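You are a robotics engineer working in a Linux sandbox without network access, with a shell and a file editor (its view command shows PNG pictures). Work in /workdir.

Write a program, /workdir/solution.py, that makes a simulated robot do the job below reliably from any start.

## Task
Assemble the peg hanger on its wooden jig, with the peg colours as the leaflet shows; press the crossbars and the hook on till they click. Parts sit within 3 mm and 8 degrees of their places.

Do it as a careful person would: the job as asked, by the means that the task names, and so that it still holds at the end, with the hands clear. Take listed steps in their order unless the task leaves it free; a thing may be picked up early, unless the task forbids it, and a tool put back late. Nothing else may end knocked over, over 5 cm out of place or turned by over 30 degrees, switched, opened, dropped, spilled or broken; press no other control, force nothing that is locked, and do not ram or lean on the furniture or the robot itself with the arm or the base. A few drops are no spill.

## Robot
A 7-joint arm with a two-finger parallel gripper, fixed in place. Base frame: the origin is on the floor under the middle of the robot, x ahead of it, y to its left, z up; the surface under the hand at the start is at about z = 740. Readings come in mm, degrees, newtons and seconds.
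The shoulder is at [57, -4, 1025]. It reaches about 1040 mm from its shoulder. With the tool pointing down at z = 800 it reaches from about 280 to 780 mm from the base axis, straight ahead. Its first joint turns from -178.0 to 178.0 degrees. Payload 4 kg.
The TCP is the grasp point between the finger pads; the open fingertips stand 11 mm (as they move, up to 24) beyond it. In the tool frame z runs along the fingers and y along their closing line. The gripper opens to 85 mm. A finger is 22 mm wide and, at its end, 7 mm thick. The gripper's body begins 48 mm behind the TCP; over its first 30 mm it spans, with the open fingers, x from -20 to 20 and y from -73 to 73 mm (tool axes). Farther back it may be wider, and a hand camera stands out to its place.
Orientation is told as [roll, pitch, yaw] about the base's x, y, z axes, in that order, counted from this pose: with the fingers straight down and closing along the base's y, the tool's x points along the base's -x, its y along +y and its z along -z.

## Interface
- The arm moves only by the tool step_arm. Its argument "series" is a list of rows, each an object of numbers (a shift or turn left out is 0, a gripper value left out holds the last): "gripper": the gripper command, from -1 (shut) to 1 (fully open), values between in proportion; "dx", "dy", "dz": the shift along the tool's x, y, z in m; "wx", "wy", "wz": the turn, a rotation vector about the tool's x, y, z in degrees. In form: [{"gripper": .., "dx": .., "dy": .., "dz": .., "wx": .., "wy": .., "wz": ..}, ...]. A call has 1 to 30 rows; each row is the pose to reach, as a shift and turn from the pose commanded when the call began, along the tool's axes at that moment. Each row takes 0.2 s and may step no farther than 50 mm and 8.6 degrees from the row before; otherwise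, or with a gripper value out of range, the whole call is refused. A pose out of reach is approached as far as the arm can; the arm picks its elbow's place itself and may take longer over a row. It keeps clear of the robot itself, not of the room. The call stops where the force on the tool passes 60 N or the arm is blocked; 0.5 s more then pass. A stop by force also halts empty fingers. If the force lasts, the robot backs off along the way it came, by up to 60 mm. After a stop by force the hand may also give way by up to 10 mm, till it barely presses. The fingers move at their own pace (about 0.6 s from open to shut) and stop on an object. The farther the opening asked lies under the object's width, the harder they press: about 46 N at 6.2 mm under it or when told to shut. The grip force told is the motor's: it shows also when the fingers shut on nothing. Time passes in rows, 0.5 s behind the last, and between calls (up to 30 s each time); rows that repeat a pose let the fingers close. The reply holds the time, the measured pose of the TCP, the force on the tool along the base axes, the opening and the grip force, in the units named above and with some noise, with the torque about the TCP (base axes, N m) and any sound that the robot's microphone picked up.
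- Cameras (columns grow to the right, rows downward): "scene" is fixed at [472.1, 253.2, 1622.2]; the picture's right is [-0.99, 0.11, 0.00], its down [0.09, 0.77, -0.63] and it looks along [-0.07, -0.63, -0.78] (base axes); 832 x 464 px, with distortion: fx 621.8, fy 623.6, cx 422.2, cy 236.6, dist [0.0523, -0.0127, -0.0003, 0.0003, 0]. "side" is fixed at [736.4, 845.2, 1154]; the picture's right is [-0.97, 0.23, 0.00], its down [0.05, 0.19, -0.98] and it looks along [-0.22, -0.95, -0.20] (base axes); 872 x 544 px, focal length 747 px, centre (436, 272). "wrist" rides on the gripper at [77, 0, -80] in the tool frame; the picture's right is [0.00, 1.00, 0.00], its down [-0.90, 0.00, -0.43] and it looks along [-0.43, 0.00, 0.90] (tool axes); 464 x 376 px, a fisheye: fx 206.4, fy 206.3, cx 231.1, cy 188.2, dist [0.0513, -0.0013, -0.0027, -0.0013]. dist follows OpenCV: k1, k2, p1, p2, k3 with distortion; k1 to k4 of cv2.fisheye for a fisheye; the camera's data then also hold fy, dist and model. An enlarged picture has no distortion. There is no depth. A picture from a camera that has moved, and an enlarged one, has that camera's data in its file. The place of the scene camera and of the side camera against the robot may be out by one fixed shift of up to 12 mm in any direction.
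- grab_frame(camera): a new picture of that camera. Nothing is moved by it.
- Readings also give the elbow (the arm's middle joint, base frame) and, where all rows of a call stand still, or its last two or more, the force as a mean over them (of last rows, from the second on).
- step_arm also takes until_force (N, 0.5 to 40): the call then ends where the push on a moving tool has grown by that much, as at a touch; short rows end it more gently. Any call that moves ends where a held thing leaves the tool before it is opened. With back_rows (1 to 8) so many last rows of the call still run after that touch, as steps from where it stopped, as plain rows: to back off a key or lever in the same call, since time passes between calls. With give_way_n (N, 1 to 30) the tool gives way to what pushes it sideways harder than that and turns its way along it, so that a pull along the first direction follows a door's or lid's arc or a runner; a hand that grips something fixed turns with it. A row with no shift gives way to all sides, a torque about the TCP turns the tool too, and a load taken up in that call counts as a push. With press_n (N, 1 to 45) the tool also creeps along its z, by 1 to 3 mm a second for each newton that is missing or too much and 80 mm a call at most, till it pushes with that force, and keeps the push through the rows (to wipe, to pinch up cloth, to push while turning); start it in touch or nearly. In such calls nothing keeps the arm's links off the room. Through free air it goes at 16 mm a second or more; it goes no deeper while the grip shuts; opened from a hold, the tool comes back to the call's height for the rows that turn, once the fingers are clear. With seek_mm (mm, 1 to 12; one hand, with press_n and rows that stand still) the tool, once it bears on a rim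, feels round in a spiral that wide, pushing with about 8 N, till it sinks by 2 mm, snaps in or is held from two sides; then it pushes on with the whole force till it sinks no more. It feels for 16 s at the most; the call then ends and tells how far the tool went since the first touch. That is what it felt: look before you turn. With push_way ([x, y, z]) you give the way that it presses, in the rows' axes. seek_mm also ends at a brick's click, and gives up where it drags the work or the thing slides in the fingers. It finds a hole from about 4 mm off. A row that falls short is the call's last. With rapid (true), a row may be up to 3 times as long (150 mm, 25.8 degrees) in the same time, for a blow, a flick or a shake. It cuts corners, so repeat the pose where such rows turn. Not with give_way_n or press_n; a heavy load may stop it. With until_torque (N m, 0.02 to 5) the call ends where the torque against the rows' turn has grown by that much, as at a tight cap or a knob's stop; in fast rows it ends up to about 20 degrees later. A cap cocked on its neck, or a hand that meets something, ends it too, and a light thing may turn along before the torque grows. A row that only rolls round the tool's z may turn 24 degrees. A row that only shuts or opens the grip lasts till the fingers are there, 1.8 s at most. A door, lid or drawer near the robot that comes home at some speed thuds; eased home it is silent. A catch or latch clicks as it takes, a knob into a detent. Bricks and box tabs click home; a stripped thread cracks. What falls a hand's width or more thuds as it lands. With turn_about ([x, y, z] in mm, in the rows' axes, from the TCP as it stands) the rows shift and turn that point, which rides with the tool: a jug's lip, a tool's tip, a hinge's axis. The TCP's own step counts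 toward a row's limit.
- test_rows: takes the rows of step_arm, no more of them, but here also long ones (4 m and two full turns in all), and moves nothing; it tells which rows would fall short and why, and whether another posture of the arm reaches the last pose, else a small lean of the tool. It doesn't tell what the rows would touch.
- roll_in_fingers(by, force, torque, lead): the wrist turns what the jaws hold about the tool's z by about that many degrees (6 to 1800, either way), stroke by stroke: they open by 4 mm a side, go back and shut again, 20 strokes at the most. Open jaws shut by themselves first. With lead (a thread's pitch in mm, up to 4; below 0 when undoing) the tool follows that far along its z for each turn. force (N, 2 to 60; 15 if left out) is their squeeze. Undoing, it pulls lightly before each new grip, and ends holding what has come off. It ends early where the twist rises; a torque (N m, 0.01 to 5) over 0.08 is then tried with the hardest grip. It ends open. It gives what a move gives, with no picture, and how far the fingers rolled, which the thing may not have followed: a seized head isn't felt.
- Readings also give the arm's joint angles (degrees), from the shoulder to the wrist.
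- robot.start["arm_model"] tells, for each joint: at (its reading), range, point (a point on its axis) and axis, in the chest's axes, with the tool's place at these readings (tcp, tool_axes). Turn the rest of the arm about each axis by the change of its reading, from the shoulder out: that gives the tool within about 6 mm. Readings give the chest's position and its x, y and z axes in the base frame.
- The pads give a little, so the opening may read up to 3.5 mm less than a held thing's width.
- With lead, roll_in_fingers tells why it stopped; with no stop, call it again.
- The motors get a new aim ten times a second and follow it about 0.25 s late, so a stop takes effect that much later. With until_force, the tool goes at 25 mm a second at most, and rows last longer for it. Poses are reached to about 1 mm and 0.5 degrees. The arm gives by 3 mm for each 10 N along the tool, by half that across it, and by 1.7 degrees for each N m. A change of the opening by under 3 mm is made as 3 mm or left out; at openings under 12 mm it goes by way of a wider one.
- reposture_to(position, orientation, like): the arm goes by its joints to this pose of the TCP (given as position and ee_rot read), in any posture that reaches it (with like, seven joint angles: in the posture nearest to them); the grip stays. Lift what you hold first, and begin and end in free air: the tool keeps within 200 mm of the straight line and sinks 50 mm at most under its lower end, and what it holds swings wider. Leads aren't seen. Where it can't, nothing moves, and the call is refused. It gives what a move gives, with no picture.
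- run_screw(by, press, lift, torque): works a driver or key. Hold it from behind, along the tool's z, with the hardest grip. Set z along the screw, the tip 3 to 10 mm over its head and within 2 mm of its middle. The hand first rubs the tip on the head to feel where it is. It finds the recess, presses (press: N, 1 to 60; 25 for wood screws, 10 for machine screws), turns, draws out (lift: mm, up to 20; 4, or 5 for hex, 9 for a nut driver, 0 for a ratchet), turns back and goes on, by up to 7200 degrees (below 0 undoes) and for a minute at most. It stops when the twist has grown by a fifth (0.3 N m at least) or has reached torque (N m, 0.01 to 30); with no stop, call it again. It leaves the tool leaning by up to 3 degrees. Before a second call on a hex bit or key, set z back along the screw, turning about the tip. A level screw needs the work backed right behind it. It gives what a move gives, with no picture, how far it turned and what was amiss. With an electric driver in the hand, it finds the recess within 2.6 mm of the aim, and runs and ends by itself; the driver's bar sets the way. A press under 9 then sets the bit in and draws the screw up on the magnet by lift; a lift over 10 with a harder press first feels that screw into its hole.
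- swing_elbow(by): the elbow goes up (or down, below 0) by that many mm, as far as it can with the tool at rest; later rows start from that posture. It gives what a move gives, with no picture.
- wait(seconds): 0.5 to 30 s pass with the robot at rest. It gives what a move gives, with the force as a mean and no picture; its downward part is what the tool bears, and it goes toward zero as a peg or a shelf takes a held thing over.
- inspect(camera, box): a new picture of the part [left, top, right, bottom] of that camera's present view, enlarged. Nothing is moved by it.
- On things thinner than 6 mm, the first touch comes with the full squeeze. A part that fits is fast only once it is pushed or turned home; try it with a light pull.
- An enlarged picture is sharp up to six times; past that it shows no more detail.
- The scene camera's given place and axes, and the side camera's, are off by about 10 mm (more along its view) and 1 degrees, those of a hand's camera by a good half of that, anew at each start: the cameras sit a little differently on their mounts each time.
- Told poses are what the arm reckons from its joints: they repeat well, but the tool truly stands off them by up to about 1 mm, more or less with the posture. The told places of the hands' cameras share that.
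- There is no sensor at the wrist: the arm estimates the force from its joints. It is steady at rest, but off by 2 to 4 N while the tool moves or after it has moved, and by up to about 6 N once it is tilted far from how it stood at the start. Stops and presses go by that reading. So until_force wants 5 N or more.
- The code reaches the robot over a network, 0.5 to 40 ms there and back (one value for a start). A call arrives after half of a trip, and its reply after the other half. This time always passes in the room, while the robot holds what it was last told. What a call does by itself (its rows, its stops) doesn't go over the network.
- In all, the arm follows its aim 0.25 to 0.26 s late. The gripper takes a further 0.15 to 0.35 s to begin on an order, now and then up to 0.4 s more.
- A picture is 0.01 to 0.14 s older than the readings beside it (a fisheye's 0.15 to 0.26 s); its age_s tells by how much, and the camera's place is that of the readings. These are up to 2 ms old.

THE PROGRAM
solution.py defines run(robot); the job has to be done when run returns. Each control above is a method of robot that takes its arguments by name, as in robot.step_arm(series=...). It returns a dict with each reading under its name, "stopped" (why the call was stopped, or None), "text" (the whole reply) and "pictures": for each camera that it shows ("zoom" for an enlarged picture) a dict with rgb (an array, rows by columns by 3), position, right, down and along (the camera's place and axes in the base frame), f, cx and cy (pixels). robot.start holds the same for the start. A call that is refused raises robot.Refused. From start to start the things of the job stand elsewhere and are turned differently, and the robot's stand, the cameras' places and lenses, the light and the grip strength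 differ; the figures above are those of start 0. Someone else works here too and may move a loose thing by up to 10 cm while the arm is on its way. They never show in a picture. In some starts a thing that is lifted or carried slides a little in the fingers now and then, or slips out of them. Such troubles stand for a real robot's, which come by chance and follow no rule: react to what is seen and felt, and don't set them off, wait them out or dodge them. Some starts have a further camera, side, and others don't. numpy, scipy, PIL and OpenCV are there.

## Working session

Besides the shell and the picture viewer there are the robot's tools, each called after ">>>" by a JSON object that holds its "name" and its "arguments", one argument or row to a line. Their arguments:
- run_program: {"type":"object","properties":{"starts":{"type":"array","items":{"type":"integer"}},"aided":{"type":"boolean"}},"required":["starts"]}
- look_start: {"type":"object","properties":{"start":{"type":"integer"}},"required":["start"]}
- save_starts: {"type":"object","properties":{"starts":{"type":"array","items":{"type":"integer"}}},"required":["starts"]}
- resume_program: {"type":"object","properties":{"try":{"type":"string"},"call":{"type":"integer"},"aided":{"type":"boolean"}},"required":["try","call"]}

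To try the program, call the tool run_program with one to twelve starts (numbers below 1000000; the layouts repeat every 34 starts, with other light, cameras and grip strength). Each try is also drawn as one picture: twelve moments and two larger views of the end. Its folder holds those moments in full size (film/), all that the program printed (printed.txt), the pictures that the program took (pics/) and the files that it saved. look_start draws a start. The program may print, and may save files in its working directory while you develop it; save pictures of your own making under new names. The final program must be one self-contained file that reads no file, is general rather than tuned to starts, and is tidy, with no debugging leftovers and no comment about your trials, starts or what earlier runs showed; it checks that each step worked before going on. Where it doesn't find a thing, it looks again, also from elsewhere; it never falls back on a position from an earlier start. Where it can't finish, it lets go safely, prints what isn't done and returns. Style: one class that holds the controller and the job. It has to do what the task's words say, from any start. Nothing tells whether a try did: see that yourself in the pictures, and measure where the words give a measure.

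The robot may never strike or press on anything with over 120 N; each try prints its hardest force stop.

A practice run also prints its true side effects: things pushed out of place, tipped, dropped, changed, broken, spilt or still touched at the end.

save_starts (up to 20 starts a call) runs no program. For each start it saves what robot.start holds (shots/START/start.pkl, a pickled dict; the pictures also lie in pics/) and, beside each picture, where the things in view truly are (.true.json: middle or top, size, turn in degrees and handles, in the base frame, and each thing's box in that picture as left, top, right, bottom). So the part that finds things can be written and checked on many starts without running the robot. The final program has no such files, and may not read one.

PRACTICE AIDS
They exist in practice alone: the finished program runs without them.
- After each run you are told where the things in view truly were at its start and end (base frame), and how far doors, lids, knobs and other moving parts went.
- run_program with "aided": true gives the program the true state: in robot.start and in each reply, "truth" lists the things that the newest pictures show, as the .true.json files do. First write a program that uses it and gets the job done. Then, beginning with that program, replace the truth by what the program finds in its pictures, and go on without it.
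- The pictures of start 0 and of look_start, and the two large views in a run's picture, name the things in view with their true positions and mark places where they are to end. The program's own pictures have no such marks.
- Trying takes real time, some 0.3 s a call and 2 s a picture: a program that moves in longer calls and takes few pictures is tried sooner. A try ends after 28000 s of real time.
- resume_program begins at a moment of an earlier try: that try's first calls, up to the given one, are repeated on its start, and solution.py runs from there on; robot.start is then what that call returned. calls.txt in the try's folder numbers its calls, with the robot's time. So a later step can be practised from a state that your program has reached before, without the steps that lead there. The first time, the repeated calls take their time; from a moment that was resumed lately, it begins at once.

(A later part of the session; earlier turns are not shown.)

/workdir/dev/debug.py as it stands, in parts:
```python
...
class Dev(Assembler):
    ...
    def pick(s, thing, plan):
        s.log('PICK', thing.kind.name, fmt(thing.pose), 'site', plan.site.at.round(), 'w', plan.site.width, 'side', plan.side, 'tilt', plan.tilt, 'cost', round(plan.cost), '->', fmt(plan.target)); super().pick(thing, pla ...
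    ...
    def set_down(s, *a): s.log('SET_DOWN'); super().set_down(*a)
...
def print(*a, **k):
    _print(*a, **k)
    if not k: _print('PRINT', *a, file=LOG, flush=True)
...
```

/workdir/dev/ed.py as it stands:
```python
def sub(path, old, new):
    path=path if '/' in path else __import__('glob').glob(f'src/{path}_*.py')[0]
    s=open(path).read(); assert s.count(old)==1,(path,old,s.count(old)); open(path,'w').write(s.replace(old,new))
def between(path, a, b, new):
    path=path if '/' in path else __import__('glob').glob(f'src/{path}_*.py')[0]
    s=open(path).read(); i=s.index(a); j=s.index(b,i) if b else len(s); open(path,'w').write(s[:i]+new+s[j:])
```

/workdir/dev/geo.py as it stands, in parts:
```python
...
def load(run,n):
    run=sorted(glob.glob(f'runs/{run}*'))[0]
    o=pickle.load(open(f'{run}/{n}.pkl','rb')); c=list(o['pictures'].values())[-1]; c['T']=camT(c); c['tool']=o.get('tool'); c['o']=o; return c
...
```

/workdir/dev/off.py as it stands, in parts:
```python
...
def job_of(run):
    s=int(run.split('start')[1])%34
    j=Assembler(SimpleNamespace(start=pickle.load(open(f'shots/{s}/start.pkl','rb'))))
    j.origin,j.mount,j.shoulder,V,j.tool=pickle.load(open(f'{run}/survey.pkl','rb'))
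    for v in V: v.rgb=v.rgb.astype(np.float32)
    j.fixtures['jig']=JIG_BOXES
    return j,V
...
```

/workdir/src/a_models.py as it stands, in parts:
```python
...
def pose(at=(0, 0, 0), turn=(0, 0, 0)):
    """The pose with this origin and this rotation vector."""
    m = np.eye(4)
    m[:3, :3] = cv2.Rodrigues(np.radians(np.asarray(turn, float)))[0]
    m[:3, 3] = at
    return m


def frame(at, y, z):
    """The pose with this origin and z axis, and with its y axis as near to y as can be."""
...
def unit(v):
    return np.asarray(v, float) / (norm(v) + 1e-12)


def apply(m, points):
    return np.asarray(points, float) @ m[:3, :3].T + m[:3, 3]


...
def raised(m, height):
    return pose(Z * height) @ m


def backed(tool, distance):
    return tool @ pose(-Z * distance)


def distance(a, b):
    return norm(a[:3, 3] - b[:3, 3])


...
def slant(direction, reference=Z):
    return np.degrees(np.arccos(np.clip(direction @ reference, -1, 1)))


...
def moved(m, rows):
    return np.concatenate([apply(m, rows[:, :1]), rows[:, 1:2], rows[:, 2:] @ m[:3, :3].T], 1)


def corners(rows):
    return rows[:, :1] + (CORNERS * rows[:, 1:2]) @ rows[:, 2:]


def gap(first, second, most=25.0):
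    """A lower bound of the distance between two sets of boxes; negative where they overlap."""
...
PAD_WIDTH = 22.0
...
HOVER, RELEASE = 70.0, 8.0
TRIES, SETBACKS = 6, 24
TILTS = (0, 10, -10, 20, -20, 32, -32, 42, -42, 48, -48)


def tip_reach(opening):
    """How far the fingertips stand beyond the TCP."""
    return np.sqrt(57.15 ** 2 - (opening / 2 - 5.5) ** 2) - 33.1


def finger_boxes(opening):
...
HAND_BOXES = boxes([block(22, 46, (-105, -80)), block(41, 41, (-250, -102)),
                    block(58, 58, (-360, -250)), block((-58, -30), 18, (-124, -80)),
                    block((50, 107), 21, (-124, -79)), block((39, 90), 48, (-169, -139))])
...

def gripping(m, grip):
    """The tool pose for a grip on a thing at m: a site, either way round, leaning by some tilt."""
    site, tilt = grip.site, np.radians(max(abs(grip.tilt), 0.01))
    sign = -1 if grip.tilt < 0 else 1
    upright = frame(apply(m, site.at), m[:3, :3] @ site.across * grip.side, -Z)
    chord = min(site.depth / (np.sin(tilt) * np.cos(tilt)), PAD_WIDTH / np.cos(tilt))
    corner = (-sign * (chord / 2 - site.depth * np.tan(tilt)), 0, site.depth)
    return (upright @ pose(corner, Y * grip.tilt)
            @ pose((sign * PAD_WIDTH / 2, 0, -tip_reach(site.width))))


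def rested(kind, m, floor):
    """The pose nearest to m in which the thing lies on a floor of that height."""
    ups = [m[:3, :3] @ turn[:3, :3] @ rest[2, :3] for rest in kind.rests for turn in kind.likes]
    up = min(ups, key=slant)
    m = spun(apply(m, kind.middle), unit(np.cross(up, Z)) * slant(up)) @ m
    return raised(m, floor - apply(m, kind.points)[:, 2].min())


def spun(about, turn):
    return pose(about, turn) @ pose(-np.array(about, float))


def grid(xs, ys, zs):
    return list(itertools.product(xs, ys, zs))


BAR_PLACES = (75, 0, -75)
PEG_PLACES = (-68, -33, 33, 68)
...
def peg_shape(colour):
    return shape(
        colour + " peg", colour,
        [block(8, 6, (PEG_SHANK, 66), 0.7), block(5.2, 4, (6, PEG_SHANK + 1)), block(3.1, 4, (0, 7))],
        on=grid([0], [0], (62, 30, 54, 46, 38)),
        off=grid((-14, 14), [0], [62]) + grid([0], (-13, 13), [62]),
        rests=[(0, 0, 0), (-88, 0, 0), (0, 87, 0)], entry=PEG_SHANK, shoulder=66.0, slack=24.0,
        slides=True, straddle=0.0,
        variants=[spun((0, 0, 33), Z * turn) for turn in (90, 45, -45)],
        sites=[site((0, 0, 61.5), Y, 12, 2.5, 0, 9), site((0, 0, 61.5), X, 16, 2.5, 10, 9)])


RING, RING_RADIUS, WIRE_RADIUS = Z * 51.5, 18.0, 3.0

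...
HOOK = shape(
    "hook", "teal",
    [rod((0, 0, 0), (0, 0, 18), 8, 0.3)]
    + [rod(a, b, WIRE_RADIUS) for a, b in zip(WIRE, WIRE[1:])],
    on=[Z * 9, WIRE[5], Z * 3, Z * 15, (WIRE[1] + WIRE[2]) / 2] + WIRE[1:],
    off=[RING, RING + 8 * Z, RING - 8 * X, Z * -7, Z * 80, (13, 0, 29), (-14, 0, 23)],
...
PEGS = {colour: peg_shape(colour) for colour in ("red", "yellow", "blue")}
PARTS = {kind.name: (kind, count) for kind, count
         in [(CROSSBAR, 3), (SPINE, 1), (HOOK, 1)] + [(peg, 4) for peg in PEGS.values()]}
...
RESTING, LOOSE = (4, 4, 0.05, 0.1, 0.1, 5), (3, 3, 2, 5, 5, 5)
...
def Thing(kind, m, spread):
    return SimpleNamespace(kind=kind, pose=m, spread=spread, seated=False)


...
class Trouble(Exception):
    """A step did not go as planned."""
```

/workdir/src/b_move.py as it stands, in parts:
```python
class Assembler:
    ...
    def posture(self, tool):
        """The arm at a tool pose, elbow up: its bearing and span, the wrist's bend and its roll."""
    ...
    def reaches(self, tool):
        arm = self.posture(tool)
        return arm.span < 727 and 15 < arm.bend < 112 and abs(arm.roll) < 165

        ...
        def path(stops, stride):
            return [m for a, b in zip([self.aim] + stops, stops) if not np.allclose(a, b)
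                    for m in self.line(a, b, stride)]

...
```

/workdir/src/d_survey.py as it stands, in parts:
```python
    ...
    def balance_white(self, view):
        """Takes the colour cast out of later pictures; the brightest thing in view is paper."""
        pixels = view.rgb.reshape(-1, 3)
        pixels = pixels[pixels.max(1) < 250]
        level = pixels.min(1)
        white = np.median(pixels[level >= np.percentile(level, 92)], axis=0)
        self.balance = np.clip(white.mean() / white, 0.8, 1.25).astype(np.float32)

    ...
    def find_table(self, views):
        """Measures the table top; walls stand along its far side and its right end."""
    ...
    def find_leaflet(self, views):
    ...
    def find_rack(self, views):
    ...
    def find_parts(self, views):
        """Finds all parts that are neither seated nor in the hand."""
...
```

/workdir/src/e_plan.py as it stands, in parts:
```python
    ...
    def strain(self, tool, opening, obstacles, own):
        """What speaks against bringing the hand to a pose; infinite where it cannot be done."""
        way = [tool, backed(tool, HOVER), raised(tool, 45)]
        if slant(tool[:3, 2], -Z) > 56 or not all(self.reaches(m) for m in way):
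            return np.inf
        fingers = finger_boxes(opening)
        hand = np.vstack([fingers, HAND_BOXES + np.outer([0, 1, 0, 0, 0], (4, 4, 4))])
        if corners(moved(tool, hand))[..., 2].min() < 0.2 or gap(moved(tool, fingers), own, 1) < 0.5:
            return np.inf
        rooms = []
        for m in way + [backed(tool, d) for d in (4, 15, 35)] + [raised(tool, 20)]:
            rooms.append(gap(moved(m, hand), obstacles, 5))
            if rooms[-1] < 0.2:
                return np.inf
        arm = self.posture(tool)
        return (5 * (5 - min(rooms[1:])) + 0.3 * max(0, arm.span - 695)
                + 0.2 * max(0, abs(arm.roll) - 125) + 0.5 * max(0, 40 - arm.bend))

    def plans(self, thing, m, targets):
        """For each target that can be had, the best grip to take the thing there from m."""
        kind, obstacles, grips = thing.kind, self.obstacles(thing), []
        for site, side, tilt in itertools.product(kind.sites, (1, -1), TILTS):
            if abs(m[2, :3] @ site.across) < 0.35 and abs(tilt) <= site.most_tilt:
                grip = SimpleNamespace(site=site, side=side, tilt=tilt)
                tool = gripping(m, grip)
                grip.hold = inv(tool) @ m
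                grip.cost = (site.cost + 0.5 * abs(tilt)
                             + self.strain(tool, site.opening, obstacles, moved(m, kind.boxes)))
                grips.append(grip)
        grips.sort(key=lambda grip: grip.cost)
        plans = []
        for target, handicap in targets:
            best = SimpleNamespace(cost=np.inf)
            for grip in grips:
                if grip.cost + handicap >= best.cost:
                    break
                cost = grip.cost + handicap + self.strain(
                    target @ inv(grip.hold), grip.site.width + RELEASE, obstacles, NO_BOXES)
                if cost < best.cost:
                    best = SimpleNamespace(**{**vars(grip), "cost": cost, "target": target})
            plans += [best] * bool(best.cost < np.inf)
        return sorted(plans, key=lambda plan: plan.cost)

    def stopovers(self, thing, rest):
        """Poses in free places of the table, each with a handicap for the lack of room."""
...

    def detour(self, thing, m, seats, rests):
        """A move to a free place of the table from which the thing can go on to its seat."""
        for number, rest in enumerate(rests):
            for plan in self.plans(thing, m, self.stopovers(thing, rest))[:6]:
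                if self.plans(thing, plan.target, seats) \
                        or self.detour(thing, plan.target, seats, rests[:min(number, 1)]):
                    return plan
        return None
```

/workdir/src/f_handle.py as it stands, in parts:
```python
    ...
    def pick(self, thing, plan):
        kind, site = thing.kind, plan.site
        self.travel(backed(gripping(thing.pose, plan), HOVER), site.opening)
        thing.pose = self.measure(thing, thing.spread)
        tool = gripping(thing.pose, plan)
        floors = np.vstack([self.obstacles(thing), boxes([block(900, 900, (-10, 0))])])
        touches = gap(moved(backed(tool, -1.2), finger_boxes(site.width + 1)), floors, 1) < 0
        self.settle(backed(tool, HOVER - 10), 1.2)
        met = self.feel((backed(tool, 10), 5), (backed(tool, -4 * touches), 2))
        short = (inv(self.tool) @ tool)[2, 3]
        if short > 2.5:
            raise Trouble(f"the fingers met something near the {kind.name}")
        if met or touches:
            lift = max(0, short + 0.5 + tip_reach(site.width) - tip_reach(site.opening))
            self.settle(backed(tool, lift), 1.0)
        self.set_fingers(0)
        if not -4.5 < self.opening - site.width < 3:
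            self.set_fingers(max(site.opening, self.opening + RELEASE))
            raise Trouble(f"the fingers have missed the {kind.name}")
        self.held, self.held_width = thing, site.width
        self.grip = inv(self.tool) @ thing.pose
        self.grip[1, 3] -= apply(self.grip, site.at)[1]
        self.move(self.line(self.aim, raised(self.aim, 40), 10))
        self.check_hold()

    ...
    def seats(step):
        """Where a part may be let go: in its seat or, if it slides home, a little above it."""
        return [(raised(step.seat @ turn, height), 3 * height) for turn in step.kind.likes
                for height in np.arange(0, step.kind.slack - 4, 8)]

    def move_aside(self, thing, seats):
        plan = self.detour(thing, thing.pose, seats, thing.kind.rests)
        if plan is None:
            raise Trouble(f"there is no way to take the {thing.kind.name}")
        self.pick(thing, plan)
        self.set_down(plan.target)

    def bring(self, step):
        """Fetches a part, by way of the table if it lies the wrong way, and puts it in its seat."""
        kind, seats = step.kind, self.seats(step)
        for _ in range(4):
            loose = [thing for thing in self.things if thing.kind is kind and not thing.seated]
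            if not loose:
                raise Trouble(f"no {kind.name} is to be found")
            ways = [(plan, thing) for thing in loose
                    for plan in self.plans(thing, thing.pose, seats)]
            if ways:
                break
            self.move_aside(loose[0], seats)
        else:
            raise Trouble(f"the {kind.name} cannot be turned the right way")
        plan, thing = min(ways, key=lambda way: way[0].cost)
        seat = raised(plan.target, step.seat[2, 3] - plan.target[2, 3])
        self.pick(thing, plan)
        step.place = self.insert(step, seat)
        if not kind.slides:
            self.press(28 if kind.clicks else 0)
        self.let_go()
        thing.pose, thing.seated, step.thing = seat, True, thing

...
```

```bash
cd /workdir; L=runs/019_start0/log.txt; n=$(grep -n PRINT $L | head -1 | cut -d: -f1); head -n $n $L | grep -E 'PICK|in at|PRESS' | cut -c1-130 | tail -24; sed -n "$((n-14)),$((n+8))p" $L | cut -c1-170; grep -E 'PRINT|PICK|found yellow' $L | sed -n '13,30p' | cut -c1-120
```

```text
#35 PICK spine [372.5 -86.1 0][0.1 -0 126.5] site [0 0 5] w 16 side 1 tilt 0 cost 2 -> [0 0 70][0 0 0]
#48   in at [0.2 -0.1 2.8][-0.2 -0.7 0.2]
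#52 PICK crossbar [267.7 -17.6 -0][0 -0 90] site [0 0 4] w 19 side 1 tilt 0 cost 0 -> [75 0 80][0 0 90]
#45  fit18 jig v1 sup 0.83 [-0 -0.1 0][0 0.1 0] d [0 -0.2 0] [0 0.1 0]
#46  step3  [-0.1 -0 107.9] psi 0 lean 1 err [0.3 0.3 -0.5] 0.1 F [1 0 -1] op 15.8  
#47  step8 uf [-0.3 -0.5 101.6] psi 0 lean 1 err [0.2 -0.1 -0.3] 0.1 F [1 -1 0] op 15.8  
#48  step9 uf [-0.6 -0.4 99.2] psi 0 lean 0 err [-0.1 -0 5.3] 0.8 F [0 0 0] op 15.8 stopped in row 8: the force on the tool chang ["stopped in row 8: the force on the too
#48   in at [0.2 -0.1 2.8][-0.2 -0.7 0.2]
#49  step1  [-0.6 -0.5 99.2] psi 0 lean 0 err [0 -0.1 1.5] 0.0 F [0 0 3] op 15.8  
#50  step3 g24 [-0.7 -0.5 97.2] psi 0 lean 0 err [-0.1 -0.1 -0.5] 0.0 F [0 -1 1] op 23.8  
#51  step7  [-0.6 -0.7 167.2] psi 0 lean 0 err [-0.3 -0.2 0] 0.1 F [0 0 -2] op 23.8  
#52  fit19 spine v1 sup 0.88 [-0.3 -0.1 70.1][0.1 0.3 0.1] d [-0.3 0 0.1] [0 0.3 0.1]
#52 PICK crossbar [267.7 -17.6 -0][0 -0 90] site [0 0 4] w 19 side 1 tilt 0 cost 0 -> [75 0 80][0 0 90]
#53  step17 g29 [267.4 -17.7 95.3] psi 90 lean 0 err [-0.3 -0 -0.6] 0.1 F [1 0 0] op 28.7  
#54  fit20 crossbar v1 sup 0.96 [267.5 -17.5 0][0 -0 90.1] d [-0.1 0.1 0] [0 0 0]
#55  step3  [267.1 -17.5 85.9] psi 90 lean 0 err [-0.4 -0 0] 0.2 F [2 -2 1] op 28.7  
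#56  step18 uf [268.4 -18 31.1] psi 90 lean 0 err [0.9 -0.5 5.2] 0.5 F [0 -1 0] op 28.7 stopped in row 18: the force on the tool chan ["stopped in row 18: the force on th
PRINT the fingers met something near the crossbar
#57  step9  [268.6 -18.5 90.8] psi 90 lean 0 err [0.1 -0.4 -0.3] 0.1 F [1 -1 -1] op 28.7  
#57 REVIEW
#58  step20 g85 [-16.1 30.1 248.1] psi 0 lean 15 err [0.2 0.1 0.3] 0.2 F [1 1 -2] op 85.1  
#60  step20 g85 [0.3 65.2 243.9] psi 90 lean 20 err [0.3 0.2 0.5] 0.3 F [0 0 0] op 85.1  
#62  step20 g85 [16.7 29.8 247.7] psi 180 lean 15 err [0.4 -0.2 -0.1] 0.2 F [-1 -1 -2] op 85.1  
#63  fit21 spine v3 sup 0.99 [-0.5 -0.2 69][-0.3 -0.2 0.1] d [-0.5 -0.1 -1] [-0.3 -0.2 0.1]
#63 SURVEY
#64  step21 g85 [330 96.3 224.8] psi 90 lean 25 err [0 0.3 -0.1] 0.2 F [0 0 -1] op 85.1  
PRINT the arm was stopped on its way (stopped in row 6: the held thing left the tool; the commanded pose is now the meas
PRINT the arm was stopped on its way (stopped in row 3: the arm was blocked (hand on something outside); the commanded p
PRINT the arm was stopped on its way (stopped in row 3: the arm was blocked (hand on something outside); the commanded p
PRINT the arm was stopped on its way (stopped in row 3: the arm was blocked (hand on something outside); the commanded p
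PRINT the arm was stopped on its way (stopped in row 3: the arm was blocked (hand on something outside); the commanded p
#535   found yellow peg [-163 33.3 4][-86.3 20.4 -21.1]
#535 PICK yellow peg [-184.6 9.6 6][0 -0 0] site [0 0 62] w 12 side 1 tilt 0 cost 0 -> [0 33 31][0 0 0]
#553 PICK yellow peg [-304.6 89.5 6][0 -0 0] site [0 0 62] w 12 side -1 tilt 0 cost 3 -> [0 -68 31][0 0 180]
PRINT there is no way to take the yellow peg
PRINT the arm was stopped on its way (stopped in row 3: the arm was blocked (hand on something outside); the commanded p
PRINT the arm was stopped on its way (stopped in row 3: the arm was blocked (hand on something outside); the commanded p
#739   found yellow peg [-162.7 32.5 5][-48.2 77 50.8]
PRINT there is no way to take the yellow peg
PRINT the arm was stopped on its way (stopped in row 3: the arm was blocked (hand on something outside); the commanded p
PRINT the arm was stopped on its way (stopped in row 3: the arm was blocked (hand on something outside); the commanded p
PRINT the arm was stopped on its way (stopped in row 3: the arm was blocked (hand on something outside); the commanded p
PRINT the arm was stopped on its way (stopped in row 3: the arm was blocked (hand on something outside); the commanded p
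PRINT the arm was stopped on its way (stopped in row 3: the arm was blocked (hand on something outside); the commanded p
```

View /workdir/runs/019_start0/film.png

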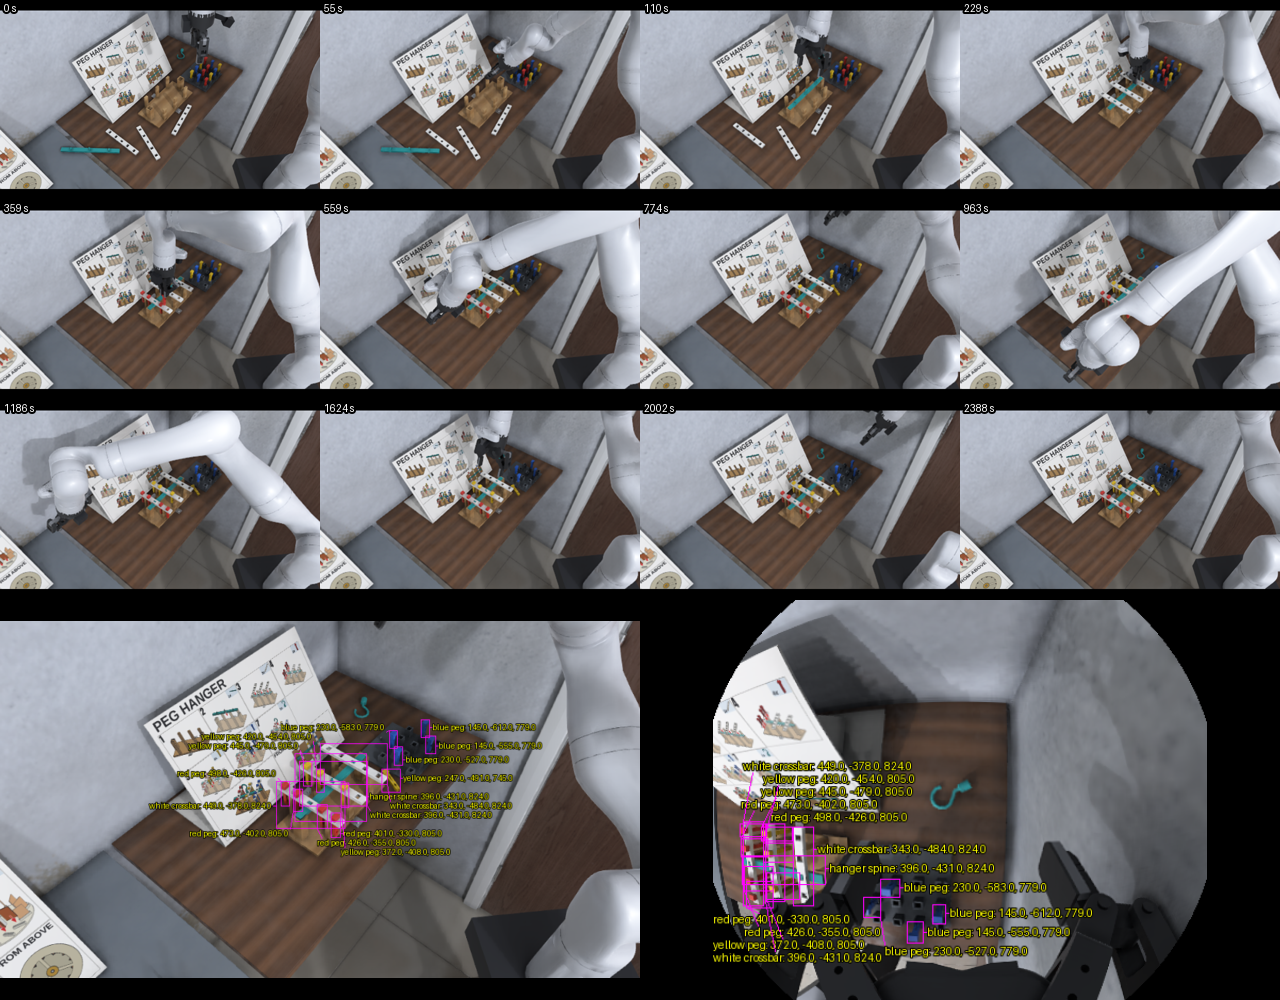

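```bash
cd /workdir && L=runs/019_start0/log.txt; grep -E 'found' $L | head -5 | cut -c1-100; n=$(grep -n 'left the tool' $L | head -1 | cut -d: -f1); sed -n "$((n-8)),$((n))p" $L | cut -c1-150;  n=$(grep -n 'was blocked' $L | head -1 | cut -d: -f1); sed -n "$((n-2)),$((n))p" $L | cut -c1-120; grep -E 'fit[0-9]+ yellow peg v9' $L | head -12 | cut -c1-120; echo; grep -A45 'PICK red' $L | grep -E 'fit|in at' | sed -n '1,24p' | cut -c1-110
```

```text
#33   found crossbar [267.7 -17.6 -0][0 -0 90]
#33   found crossbar [204.4 67.4 0][0 -0 69.6]
#33   found crossbar [27.9 110.1 0][0 0 11.4]
#33   found spine [372.5 -86.1 0][0.1 -0 126.5]
#33   found hook [-348.7 -162.1 9.5][-84.4 51.5 -47.2]
#241 PICK yellow peg [-224.6 89.6 6][0 -0 0] site [0 0 62] w 12 side 1 tilt 0 cost 0 -> [0 33 31][0 0 0]
#242  step10 g21 [-224.8 89.8 159.5] psi 0 lean 0 err [-0.2 0.2 0.5] 0.4 F [0 2 -1] op 19.5  
#243  fit70 yellow peg v1 sup 0.92 [-224.8 89.5 6][-0 -0 0] d [-0.1 -0.1 0] [-0 0 -0]
#244  step3  [-224.9 89.1 149.7] psi 0 lean 0 err [-0.1 -0.4 0.7] 0.2 F [0 2 0] op 19.5  
#245  step18 uf [-224.5 89.4 88.7] psi 0 lean 0 err [0.3 -0.1 -0.3] 0.2 F [0 0 1] op 19.5  
#246  step3 g0 [-224.5 89.4 88.9] psi -0 lean 0 err [0.3 -0.1 -0.1] 0.3 F [0 0 1] op 11.9  
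#247  step6  [-225 89.9 128.5] psi -0 lean 0 err [-0.2 0.4 -0.5] 0.3 F [-1 1 0] op 11.9  
#247 INSERT yellow peg
#248  step12  [-93.6 66.1 196.7] psi -0 lean 0 err [-93.9 16.1 9.8] 0.2 F [0 1 0] op 0.0 stopped in row 6: the held thing left the too ['stopped in ro
#307  step6 g85 [-352.9 -121.3 210.4] psi 89 lean 25 err [16.1 -3.9 0.4] 1.4 F [9 31 2] op 82.8  
#308  step3  [-352.2 -117.4 213.1] psi 91 lean 23 err [16.7 -0.1 3.1] 2.1 F [24 36 4] op 81.2  
#309  step3  [-350.8 -118.7 212.7] psi 91 lean 24 err [18.2 -1.3 2.7] 1.5 F [4 8 0] op 84.5 stopped in row 3: the arm wa
#273  fit83 yellow peg v9 sup 0.06 [-122.3 112.5 5.4][-28 -110.6 116] d [0.3 -0.3 -3.3] [-1.2 -1.9 -1.2]
#273  fit84 yellow peg v9 sup 0.08 [-121.9 112.3 5.7][87.7 45 -83.4] d [0.6 -0.5 -2.7] [-4.8 -7.9 -1.1]
#273  fit85 yellow peg v9 sup 0.14 [-122.7 113.5 7.6][67.1 92.1 -118.3] d [0.6 0.4 -0.6] [-1.9 -1.2 -0.1]
#273  fit86 yellow peg v9 sup 0.09 [-121.8 113 5.7][17.1 -96.2 83.6] d [0.8 0.2 -2.2] [-0.7 2.1 -1.5]
#273  fit87 yellow peg v9 sup 0.08 [-151.4 46.1 33.2][-2.2 3.5 -3.4] d [0.2 2.9 0.1] [-2.2 3.5 -3.4]
#273  fit88 yellow peg v9 sup 0.06 [-150.8 47.3 32.3][6.3 1.4 86.7] d [1.5 0.9 -0.8] [3.2 4.9 -3.2]
#273  fit89 yellow peg v9 sup 0.04 [-152.4 45.1 32.8][2.7 3.7 50.9] d [-0.4 0.2 -0.3] [1 4.3 5.9]
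#273  fit90 yellow peg v9 sup 0.05 [-153.5 45.3 33.1][-3.1 7.8 -43.2] d [0.7 0.8 -0.2] [0.1 8.2 1.7]
#273  fit91 yellow peg v9 sup 0.19 [-184.6 43.1 61.3][-92.8 126.2 -28.6] d [-2.2 3.6 1] [5.3 1.5 3.9]
#273  fit92 yellow peg v9 sup 0.20 [-183.4 41.7 60.9][28 151 0.3] d [-2.5 1.9 -0.2] [6.6 4 0.4]
#273  fit93 yellow peg v9 sup 0.17 [-185.4 46.4 59.4][-32.3 147.7 -20.2] d [-2.5 4.4 -0.4] [2.3 -0 0.3]
#273  fit94 yellow peg v9 sup 0.17 [-186.6 44.7 61.1][-139.1 89.5 -40.5] d [-4.4 3.8 0.7] [4.4 1.6 0.5]

#147  fit43 red peg v1 sup 0.96 [-304.7 9.6 6][0 -0 0.1] d [-0.1 0 0] [0 -0 0]
#153  fit44 red peg v1 sup 0.97 [0 0.1 82.5][180 -0.1 0.2] d [-0.1 0.1 -0.1] [-0.1 -0.1 -0]
#157  fit45 red peg v1 sup 0.95 [-0.2 0.1 82.8][179.9 -0 0.1] d [-0.1 -0 -0] [-0.1 0.1 0]
#157  fit46 crossbar v1 sup 0.95 [74 -1 80][0 -0 90.1] d [-1 -1 0] [0 -0 0.1]
#160   in at [0.7 -0.2 2][-0.1 0.1 -0.1]
#163  fit47 red peg v1 sup 0.98 [74.4 -34.2 29.7][0 -0.6 -0.2] d [0 -0.2 -1.3] [0 -0.6 -0.3]
#166  fit48 red peg v1 sup 0.90 [-264.6 49.8 6][0 -0 -0] d [0.1 0.3 0] [-0 0 -0.1]
#172  fit49 red peg v1 sup 0.93 [-0.4 -0.6 83][0.1 179.7 1] d [0.2 -0.4 0.2] [0.8 -0 -0]
#176  fit50 red peg v1 sup 0.91 [-0.1 1.2 83][0.1 179.9 -0.8] d [0 0.1 0] [-0.1 -0 0]
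#176  fit51 crossbar v1 sup 0.95 [75 -0.6 80][-0 0 90] d [0 -0.6 -0] [-0 -0 0]
#180   in at [0.2 0.1 1.6][0 0 -0]
#183  fit52 red peg v1 sup 0.50 [75 32.9 31][0 0.5 0] d [0.2 0.5 0] [0 0.5 0]
#185  fit53 red peg v1 sup 0.97 [-224.7 49.8 6][0 -0 -0.1] d [-0.1 0.2 0] [0 0 -0.1]
#192  fit54 red peg v1 sup 0.95 [1.2 0.2 83.7][-0.1 179.3 -0.3] d [1.4 0 0.4] [-0.1 -0.7 -0.1]
#196  fit55 red peg v1 sup 0.61 [3.8 -0.3 85.5][0.2 -177.1 -0.5] d [0.3 -0.1 -0] [0.3 2.6 0]
#196  fit56 crossbar v1 sup 0.95 [74.2 -1.1 80][-0 -0 90.1] d [-0.8 -1.1 0] [0 -0 0.1]
#199  fit57 crossbar v1 sup 0.95 [74.6 -0.6 80.4][-0.1 0.1 90.1] d [-0.4 -0.6 0.4] [-0.1 0 0.1]
#200   in at [-0.5 0 1.9][0.1 0.2 -0.2]
#203  fit58 red peg v1 sup 0.98 [74.5 -68.8 31.2][0.8 0.1 -180] d [-0.2 0.3 0.2] [0 -0.5 -0.1]
#206  fit59 red peg v1 sup 0.97 [-184.9 89.9 6][0 -0 0] d [-0.2 0.3 0] [0 0 0]
#212  fit60 red peg v1 sup 0.86 [-0.9 0.3 83.1][-0.2 179.6 -0.2] d [-0.1 -0 0.2] [0.2 -0.2 0.1]
#216  fit61 red peg v1 sup 0.73 [-0.1 0.3 83][0.4 -179.8 0.2] d [-0 0 0] [0 -0 0.1]
#216  fit62 crossbar v1 sup 0.95 [74.8 -0.5 80][-0 0 90] d [-0.2 -0.5 -0] [-0 -0 0]
#219  fit63 crossbar v1 sup 0.82 [74.7 -0.1 79.9][-0.2 0.2 89.9] d [-0.3 -0.1 -0.1] [-0.2 0 -0.1]
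```

```bash
cd /workdir && L=runs/019_start0/log.txt; grep -E 'found crossbar' $L | sed -n 4,6p; grep -c . $L; cat dev/t_plan.py; python - <<'E'
import pickle
s=pickle.load(open('shots/0/start.pkl','rb')); print(s['arm_model']['range'])
E
```

```text
#81   found crossbar [280.6 -80.9 0][0 -0 90.5]
#81   found crossbar [204.6 67.4 0][-0 -0 -110.5]
#81   found crossbar [28.9 109.7 0][0 0 11.4]
2247
exec(open('dev/off.py').read())
def desc(p): return 'NONE' if not p else f"at{p.site.at.round()} ax{p.site.across.round(1)} s{p.side} t{p.tilt} c{p.cost:.0f} -> {p.target[:3,3].round()} z{p.target[:3,2].round(1)}"
if __name__=='__main__':
  for r in sorted(glob.glob(sys.argv[1])):
    j,V=job_of(r)
    if r<'runs/013':
        j.balance_white(V[4])
        for v in V: v.rgb*=j.balance
    j.find_table(V); j.find_leaflet(V); j.find_rack(V); j.find_parts(V); print(r,len(j.things))
    steps=j.steps({(x,y):k for x,k in zip(BAR_PLACES,PEGS.values()) for y in PEG_PLACES})
    for h in [x for x in j.things if x.kind is HOOK]:
        if gap(moved(h.pose, HOOK.boxes), boxes([block(125, 90, (0, 100))])) < 25:
            p=j.detour(h,h.pose,j.seats(steps[-1]),HOOK.rests); print('    early',desc(p))
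            if p: h.pose=p.target
    for st in steps:
        t=time.time(); loose=[x for x in j.things if x.kind is st.kind and not x.seated]
        for _ in range(4):
            ways=[(p,x) for x in loose for p in j.plans(x,x.pose,j.seats(st))]
            if ways: break
            p=j.detour(loose[0],loose[0].pose,j.seats(st),st.kind.rests); print('    detour',desc(p))
            if not p: break
            loose[0].pose=p.target
        if not ways: print('  FAIL',st.kind.name); x=loose[0]; x.pose=st.seat; x.seated=True; continue
        p,x=min(ways,key=lambda w:w[0].cost); x.pose=p.target; x.seated=True
        if p.cost>4: print('  ',st.kind.name,desc(p),round(time.time()-t,1))
[[-175.0, 175.0], [-126.0, 126.0], [-175.0, 175.0], [2.0, 145.0], [-175.0, 175.0], [-117.0, 117.0], [-175.0, 175.0]]
```

```bash
cd /workdir && python - <<'E'
exec(open('dev/ed.py').read())
between('a','def gripping(','def rested(','''def gripping(m, grip):
    """The tool pose for a grip on a thing at m.

    A grip is a site taken either way round, with the hand tilted about the closing line and, in
    a tight place, turned askew or leaning sideways.
    """
    site, tilt = grip.site, np.radians(max(abs(grip.tilt), 0.01))
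    sign = -1 if grip.tilt < 0 else 1
    upright = frame(apply(m, site.at), m[:3, :3] @ site.across * grip.side, -Z)
    rise = max(0, (site.opening / 2 + 7.5) * np.sin(np.radians(abs(grip.lean))) - 0.5)
    upright = upright @ pose(-Z * rise, Z * grip.skew) @ pose(turn=X * grip.lean)
    chord = min(site.depth / (np.sin(tilt) * np.cos(tilt)), PAD_WIDTH / np.cos(tilt))
    corner = (-sign * (chord / 2 - site.depth * np.tan(tilt)), 0, site.depth)
    return (upright @ pose(corner, Y * grip.tilt)
            @ pose((sign * PAD_WIDTH / 2, 0, -tip_reach(site.width))))


def held_by(tool, m, site):
    """The pose in the tool's frame that a thing at m takes when the pads shut on the site."""
    m = inv(tool) @ m
    at, across = apply(m, site.at), m[:3, :3] @ site.across
    across *= np.sign(across[1])
    return pose(-Y * at[1]) @ spun(at, unit(np.cross(across, Y)) * slant(across, Y)) @ m


''')
between('a','        sites=[site((0, 0, 61.5), Y','RING, RING_RADIUS','''        sites=[site(Z * 61.5, Y, 12, 2.5, 0, 9, 20), site(Z * 61.5, X, 16, 2.5, 10, 9, 20),
               site(Z * 61.5, Y, 12, 6.5, 12, 9), site(Z * 61.5, X, 16, 4.5, 14, 9),
               site(Z * 33, Z, 66, 3, 50, 10, 10)]
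        + [site(Z * z, across, width, 3, 30, 12, 32) for z in (12, 26, 40)
           for across, width in ((Y, 8), (X, 10.4))])


''')
sub('a','''TILTS = (0, 10, -10, 20, -20, 32, -32, 42, -42, 48, -48)
''','''TILTS = (0, 10, -10, 20, -20, 32, -32, 42, -42, 48, -48)
SQUARE = [(0, 0)]
TWISTED = [(skew, lean) for skew in (0, -15, 15, -30, 30) for lean in (0, -10, 10, -18, 18)]
''')
between('e','    def plans(self','        plans = []','''    def grips(self, thing, m, twists):
        """The grips that can be had on the thing at m, the best first."""
        kind, obstacles, grips = thing.kind, self.obstacles(thing), []
        for site, side, tilt, (skew, lean) in itertools.product(kind.sites, (1, -1), TILTS, twists):
            slope = abs(m[2, :3] @ site.across)
            if slope > (0.35 if twists is SQUARE else 0.72) or abs(tilt) > site.most_tilt \\
                    or (lean and site.width not in range(12, 17)):
                continue
            grip = SimpleNamespace(site=site, side=side, tilt=tilt, skew=skew, lean=lean)
            grip.opening = min(85, site.opening + 0.4 * abs(skew))
            tool = gripping(m, grip)
            grip.cost = (site.cost + 0.5 * abs(tilt) + abs(skew) + 2 * abs(lean) + 50 * slope
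                         + self.strain(tool, grip.opening, obstacles, moved(m, kind.boxes)))
            if grip.cost < np.inf:
                grip.hold = held_by(tool, m, site)
                grips.append(grip)
        return sorted(grips, key=lambda grip: grip.cost)

    def plans(self, thing, grips, targets):
        """For each target that can be had, the best of the grips to take the thing there."""
        obstacles = self.obstacles(thing)
''')
between('e','    def detour(self',None,'''    def direct(self, thing, m, seats):
        return self.plans(thing, self.grips(thing, m, SQUARE), seats)

    def detour(self, thing, grips, seats, rests):
        """A move to a free place of the table from which the thing can go on to its seat."""
        for number, rest in enumerate(rests):
            for plan in self.plans(thing, grips, self.stopovers(thing, rest))[:8]:
                onward = self.grips(thing, plan.target, SQUARE)
                if self.plans(thing, onward, seats) \\
                        or self.detour(thing, onward, seats, rests[:min(number, 1)]):
                    return plan
        return None
''')
sub('f','''        plan = self.detour(thing, thing.pose, seats, thing.kind.rests)
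        if plan is None:
            raise Trouble(f"there is no way to take the {thing.kind.name}")
        self.pick(thing, plan)
        self.set_down(plan.target)
''','''        for twists in (SQUARE, TWISTED):
            grips = self.grips(thing, thing.pose, twists)
            plan = self.detour(thing, grips, seats, thing.kind.rests)
            if plan:
                self.pick(thing, plan)
                return self.set_down(plan.target)
        raise Trouble(f"there is no way to take the {thing.kind.name}")
''')
sub('f','self.plans(thing, thing.pose, seats)]','self.direct(thing, thing.pose, seats)]')
sub('f','HOVER), site.opening)','HOVER), plan.opening)')
sub('f','tip_reach(site.width) - tip_reach(site.opening))','tip_reach(site.width) - tip_reach(plan.opening))')
sub('f','max(site.opening, self.opening + RELEASE)','max(plan.opening, self.opening + RELEASE)')
sub('f','''        self.grip = inv(self.tool) @ thing.pose
        self.grip[1, 3] -= apply(self.grip, site.at)[1]
''','''        self.grip = held_by(self.tool, thing.pose, site)
''')
E
cat > dev/t_drop.py <<'E'
exec(open('dev/off.py').read())
def desc(p): return 'NONE' if not p else f"at{p.site.at.round()} w{p.site.width} d{p.site.depth} s{p.side} t{p.tilt} k{p.skew} l{p.lean} c{p.cost:.0f} -> {p.target[:3,3].round()} z{p.target[:3,2].round(1)}"
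def world(r):
    c=f'{r}/world.pkl'
    j,V=job_of(r)
    if not os.path.exists(c):
        if r<'runs/013':
            j.balance_white(V[4])
            for v in V: v.rgb*=j.balance
        j.find_table(V); j.find_leaflet(V); j.find_rack(V); j.find_parts(V)
        pickle.dump((j.table,j.leaflet,j.rack,j.fixtures,[(t.kind.name,t.pose) for t in j.things]),open(c,'wb'))
    j.table,j.leaflet,j.rack,j.fixtures,T=pickle.load(open(c,'rb'))
    j.things=[Thing(PARTS[n][0],m,RESTING) for n,m in T]
    return j,j.steps({(x,y):k for x,k in zip(BAR_PLACES,PEGS.values()) for y in PEG_PLACES})
def chain(j,x,seats,verbose=True):
    out=[]
    for _ in range(4):
        ps=j.direct(x,x.pose,seats)
        if ps: out.append('direct '+desc(ps[0])); return True,out
        for tw in (SQUARE,TWISTED):
            g=j.grips(x,x.pose,tw); p=j.detour(x,g,seats,x.kind.rests)
            if p: break
        out.append(f'detour({len(g)}) '+desc(p))
        if not p: return False,out
        x.pose=p.target
    return False,out
def seat_upto(j,steps,n):
    for st in steps[:n]:
        x=next(x for x in j.things if x.kind is st.kind and not x.seated); x.pose=st.seat; x.seated=True
if __name__=='__main__':
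    j,steps=world('runs/012_start27'); h=next(x for x in j.things if x.kind is HOOK); print(h.pose.round(2), j.leaflet[:3,3])
    t=time.time(); print(*chain(j,h,j.seats(steps[-1]))[1],round(time.time()-t),sep='\n')
    j,steps=world('runs/012_start0'); seat_upto(j,steps,9); st=steps[9]
    x=next(x for x in j.things if x.kind is st.kind and not x.seated)
    for m in (pose((-163,33.3,4),(-86.3,20.4,-21.1)),pose((-162.7,32.5,5),(-48.2,77,50.8))):
        x.pose=m; t=time.time(); print(*chain(j,x,j.seats(st))[1],round(time.time()-t),sep='\n')
E
python dev/t_drop.py
```

```text
[[ -0.06   0.09  -0.99  45.75]
 [  1.     0.    -0.06 -78.  ]
 [  0.    -1.    -0.09   9.51]
 [  0.     0.     0.     1.  ]] [  20.07 -110.46    0.  ]
detour(0) NONE
4
detour(79) at[ 0.  0. 62.] w16 d4.5 s1 t-42 k-15 l0 c58 -> [252.  12.   0.] z[0. 0. 1.]
direct at[ 0.  0. 62.] w12 d2.5 s1 t0 k0 l0 c0 -> [ 0. 33. 31.] z[0. 0. 1.]
3
detour(76) at[ 0.  0. 62.] w12 d6.5 s-1 t-42 k-15 l0 c53 -> [252.  12.   0.] z[0. 0. 1.]
direct at[ 0.  0. 62.] w12 d2.5 s1 t0 k0 l0 c0 -> [ 0. 33. 31.] z[0. 0. 1.]
3
```

```bash
cd /workdir && python - <<'E'
exec(open('dev/ed.py').read())
sub('a','42, -42, 48, -48)','42, -42, 48, -48, 54, -54, 60, -60)')
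sub('e','-Z) > 56','-Z) > 61')
E
cat > /tmp/a.py <<'E'
__name__='x'; exec(open('dev/t_drop.py').read())
j,steps=world('runs/012_start0'); seat_upto(j,steps,15); 
def why(j,tool,opening,ob):
    a=j.posture(tool)
    if slant(tool[:3,2],-Z)>61: return 'slant'
    for m in [tool, backed(tool, HOVER), raised(tool, 45)]:
        if not j.reaches(m): a=j.posture(m); return f'reach(s{a.span:.0f} b{a.bend:.0f} r{a.roll:.0f})'
    hand=np.vstack([finger_boxes(opening),HAND_BOXES+np.outer([0,1,0,0,0],(4,4,4))])
    g=[gap(moved(tool,hand[k:k+1]),ob) for k in range(len(hand))]
    return f'box{np.argmin(g)}:{min(g):.0f}'
for k in (4,6,9,11,15):
  st=steps[k]; x=st.thing=next(t for t in j.things if t.kind is st.kind and (not t.seated or distance(t.pose,st.seat)<1)); keep=x.pose,x.seated
  print('seat',st.seat[:3,3])
  for rest in st.kind.rests[1:]:
    ok=[]
    for yaw in range(0,360,30):
        m=rested(st.kind,pose((240,20,0),Z*yaw)@rest@pose(-st.kind.middle),0)
        g=j.grips(x,m,SQUARE); p=j.plans(x,g,j.seats(st))
        ok.append(f'{yaw}:{p[0].tilt}/{p[0].target[2,3]-31:.0f}/{p[0].cost:.0f}' if p else '')
        if k==4 and yaw in(0,90):
            for gg in [q for q in g if abs(q.tilt)==54 and q.site.depth>4][:2]: print('    ',yaw,gg.tilt,gg.side,[why(j,t@inv(gg.hold),20,j.obstacles(x)) for t,_ in j.seats(st)])
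    print('  ',*ok)
E
python /tmp/a.py
```

```text
seat [ 75. -33.  31.]
     90 54 1 ['slant', 'slant', 'slant', 'slant', 'slant', 'slant']
   0:32/0/59  60:32/0/50  120:32/0/44     270:32/0/45 300:32/0/43 330:32/0/48
   0:-32/16/77 30:60/8/73 60:32/16/81 90:-42/16/82 120:-42/16/82 150:32/16/84  210:32/16/78    
seat [ 75. -68.  31.]
            270:42/16/96 300:42/16/95 330:42/16/98
   0:-32/16/76 30:60/8/73 60:-32/16/80 90:-42/16/81 120:-42/16/81 150:32/16/84  210:32/16/78    
seat [ 0. 33. 31.]
   0:32/0/59  60:32/0/50  120:32/0/44     270:32/0/45 300:32/0/43 330:32/0/48
   0:32/16/78 30:60/8/73 60:32/16/81 90:-42/16/83 120:-42/16/83 150:32/16/84  210:32/16/78    
seat [ 0. 68. 31.]
   0:32/0/59  60:32/0/50  120:32/0/44     270:32/0/45 300:32/0/43 330:32/0/48
   0:32/16/78 30:60/8/73 60:32/16/81 90:-42/16/84 120:-42/16/84 150:32/16/84  210:32/16/78    
seat [-75.  68.  31.]
   0:32/0/59  60:32/0/50  120:32/0/44     270:32/0/45 300:32/0/43 330:32/0/48
   0:-32/16/80 30:60/8/73 60:-42/16/83 90:-42/16/84 120:-42/16/83       
```

```bash
cd /workdir && cat > /tmp/a.py <<'E'
__name__='x'; exec(open('dev/t_drop.py').read())
j,steps=world('runs/012_start0'); seat_upto(j,steps,15); 
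st=steps[9]; x=next(t for t in j.things if t.kind is st.kind and distance(t.pose,st.seat)<1)
for rest,yaw in ((1,0),(1,120),(2,30),(2,90)):
    m=rested(st.kind,pose((240,20,0),Z*yaw)@st.kind.rests[rest]@pose(-st.kind.middle),0)
    g=j.grips(x,m,SQUARE); p=j.plans(x,g,j.seats(st))[0]; t=p.target@inv(p.hold)
    print(desc(p),'tool',t[:3,3].round(),t[:3,2].round(2),t[:3,0].round(2),'low',corners(moved(t,finger_boxes(20)))[...,2].min().round(1), p.hold[:3,3].round(1),apply(p.hold,Z*61.5).round(1))
E
python /tmp/a.py
```

```text
at[ 0.  0. 62.] w16 d4.5 s-1 t32 k0 l0 c59 -> [ 0. 33. 31.] z[0. 0. 1.] tool [ 0. 54. 99.] [-0.   -0.83 -0.56] [ 0.    0.56 -0.83] low 76.4 [44.2  0.  55.7] [-6.8  0.  21.3]
at[ 0.  0. 62.] w16 d4.5 s-1 t32 k0 l0 c44 -> [ 0. 33. 31.] z[0. 0. 1.] tool [ 0. 54. 99.] [-0.   -0.83 -0.56] [ 0.    0.56 -0.83] low 76.4 [44.2  0.  55.7] [-6.8 -0.  21.3]
at[ 0.  0. 62.] w12 d6.5 s1 t60 k0 l0 c73 -> [ 0. 33. 39.] z[0. 0. 1.] tool [-14.  33. 113.] [ 0.45 -0.   -0.89] [-0.89  0.   -0.45] low 86.6 [20.7  0.  72.3] [-7.2  0.  17.5]
at[ 0.  0. 62.] w12 d6.5 s-1 t-42 k0 l0 c83 -> [ 0. 33. 47.] z[0. 0. 1.] tool [ 18.  33. 118.] [-0.71  0.   -0.71] [-0.71  0.    0.71] low 93.4 [-37.3   0.   63.2] [ 6.1  0.  19.7]
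```

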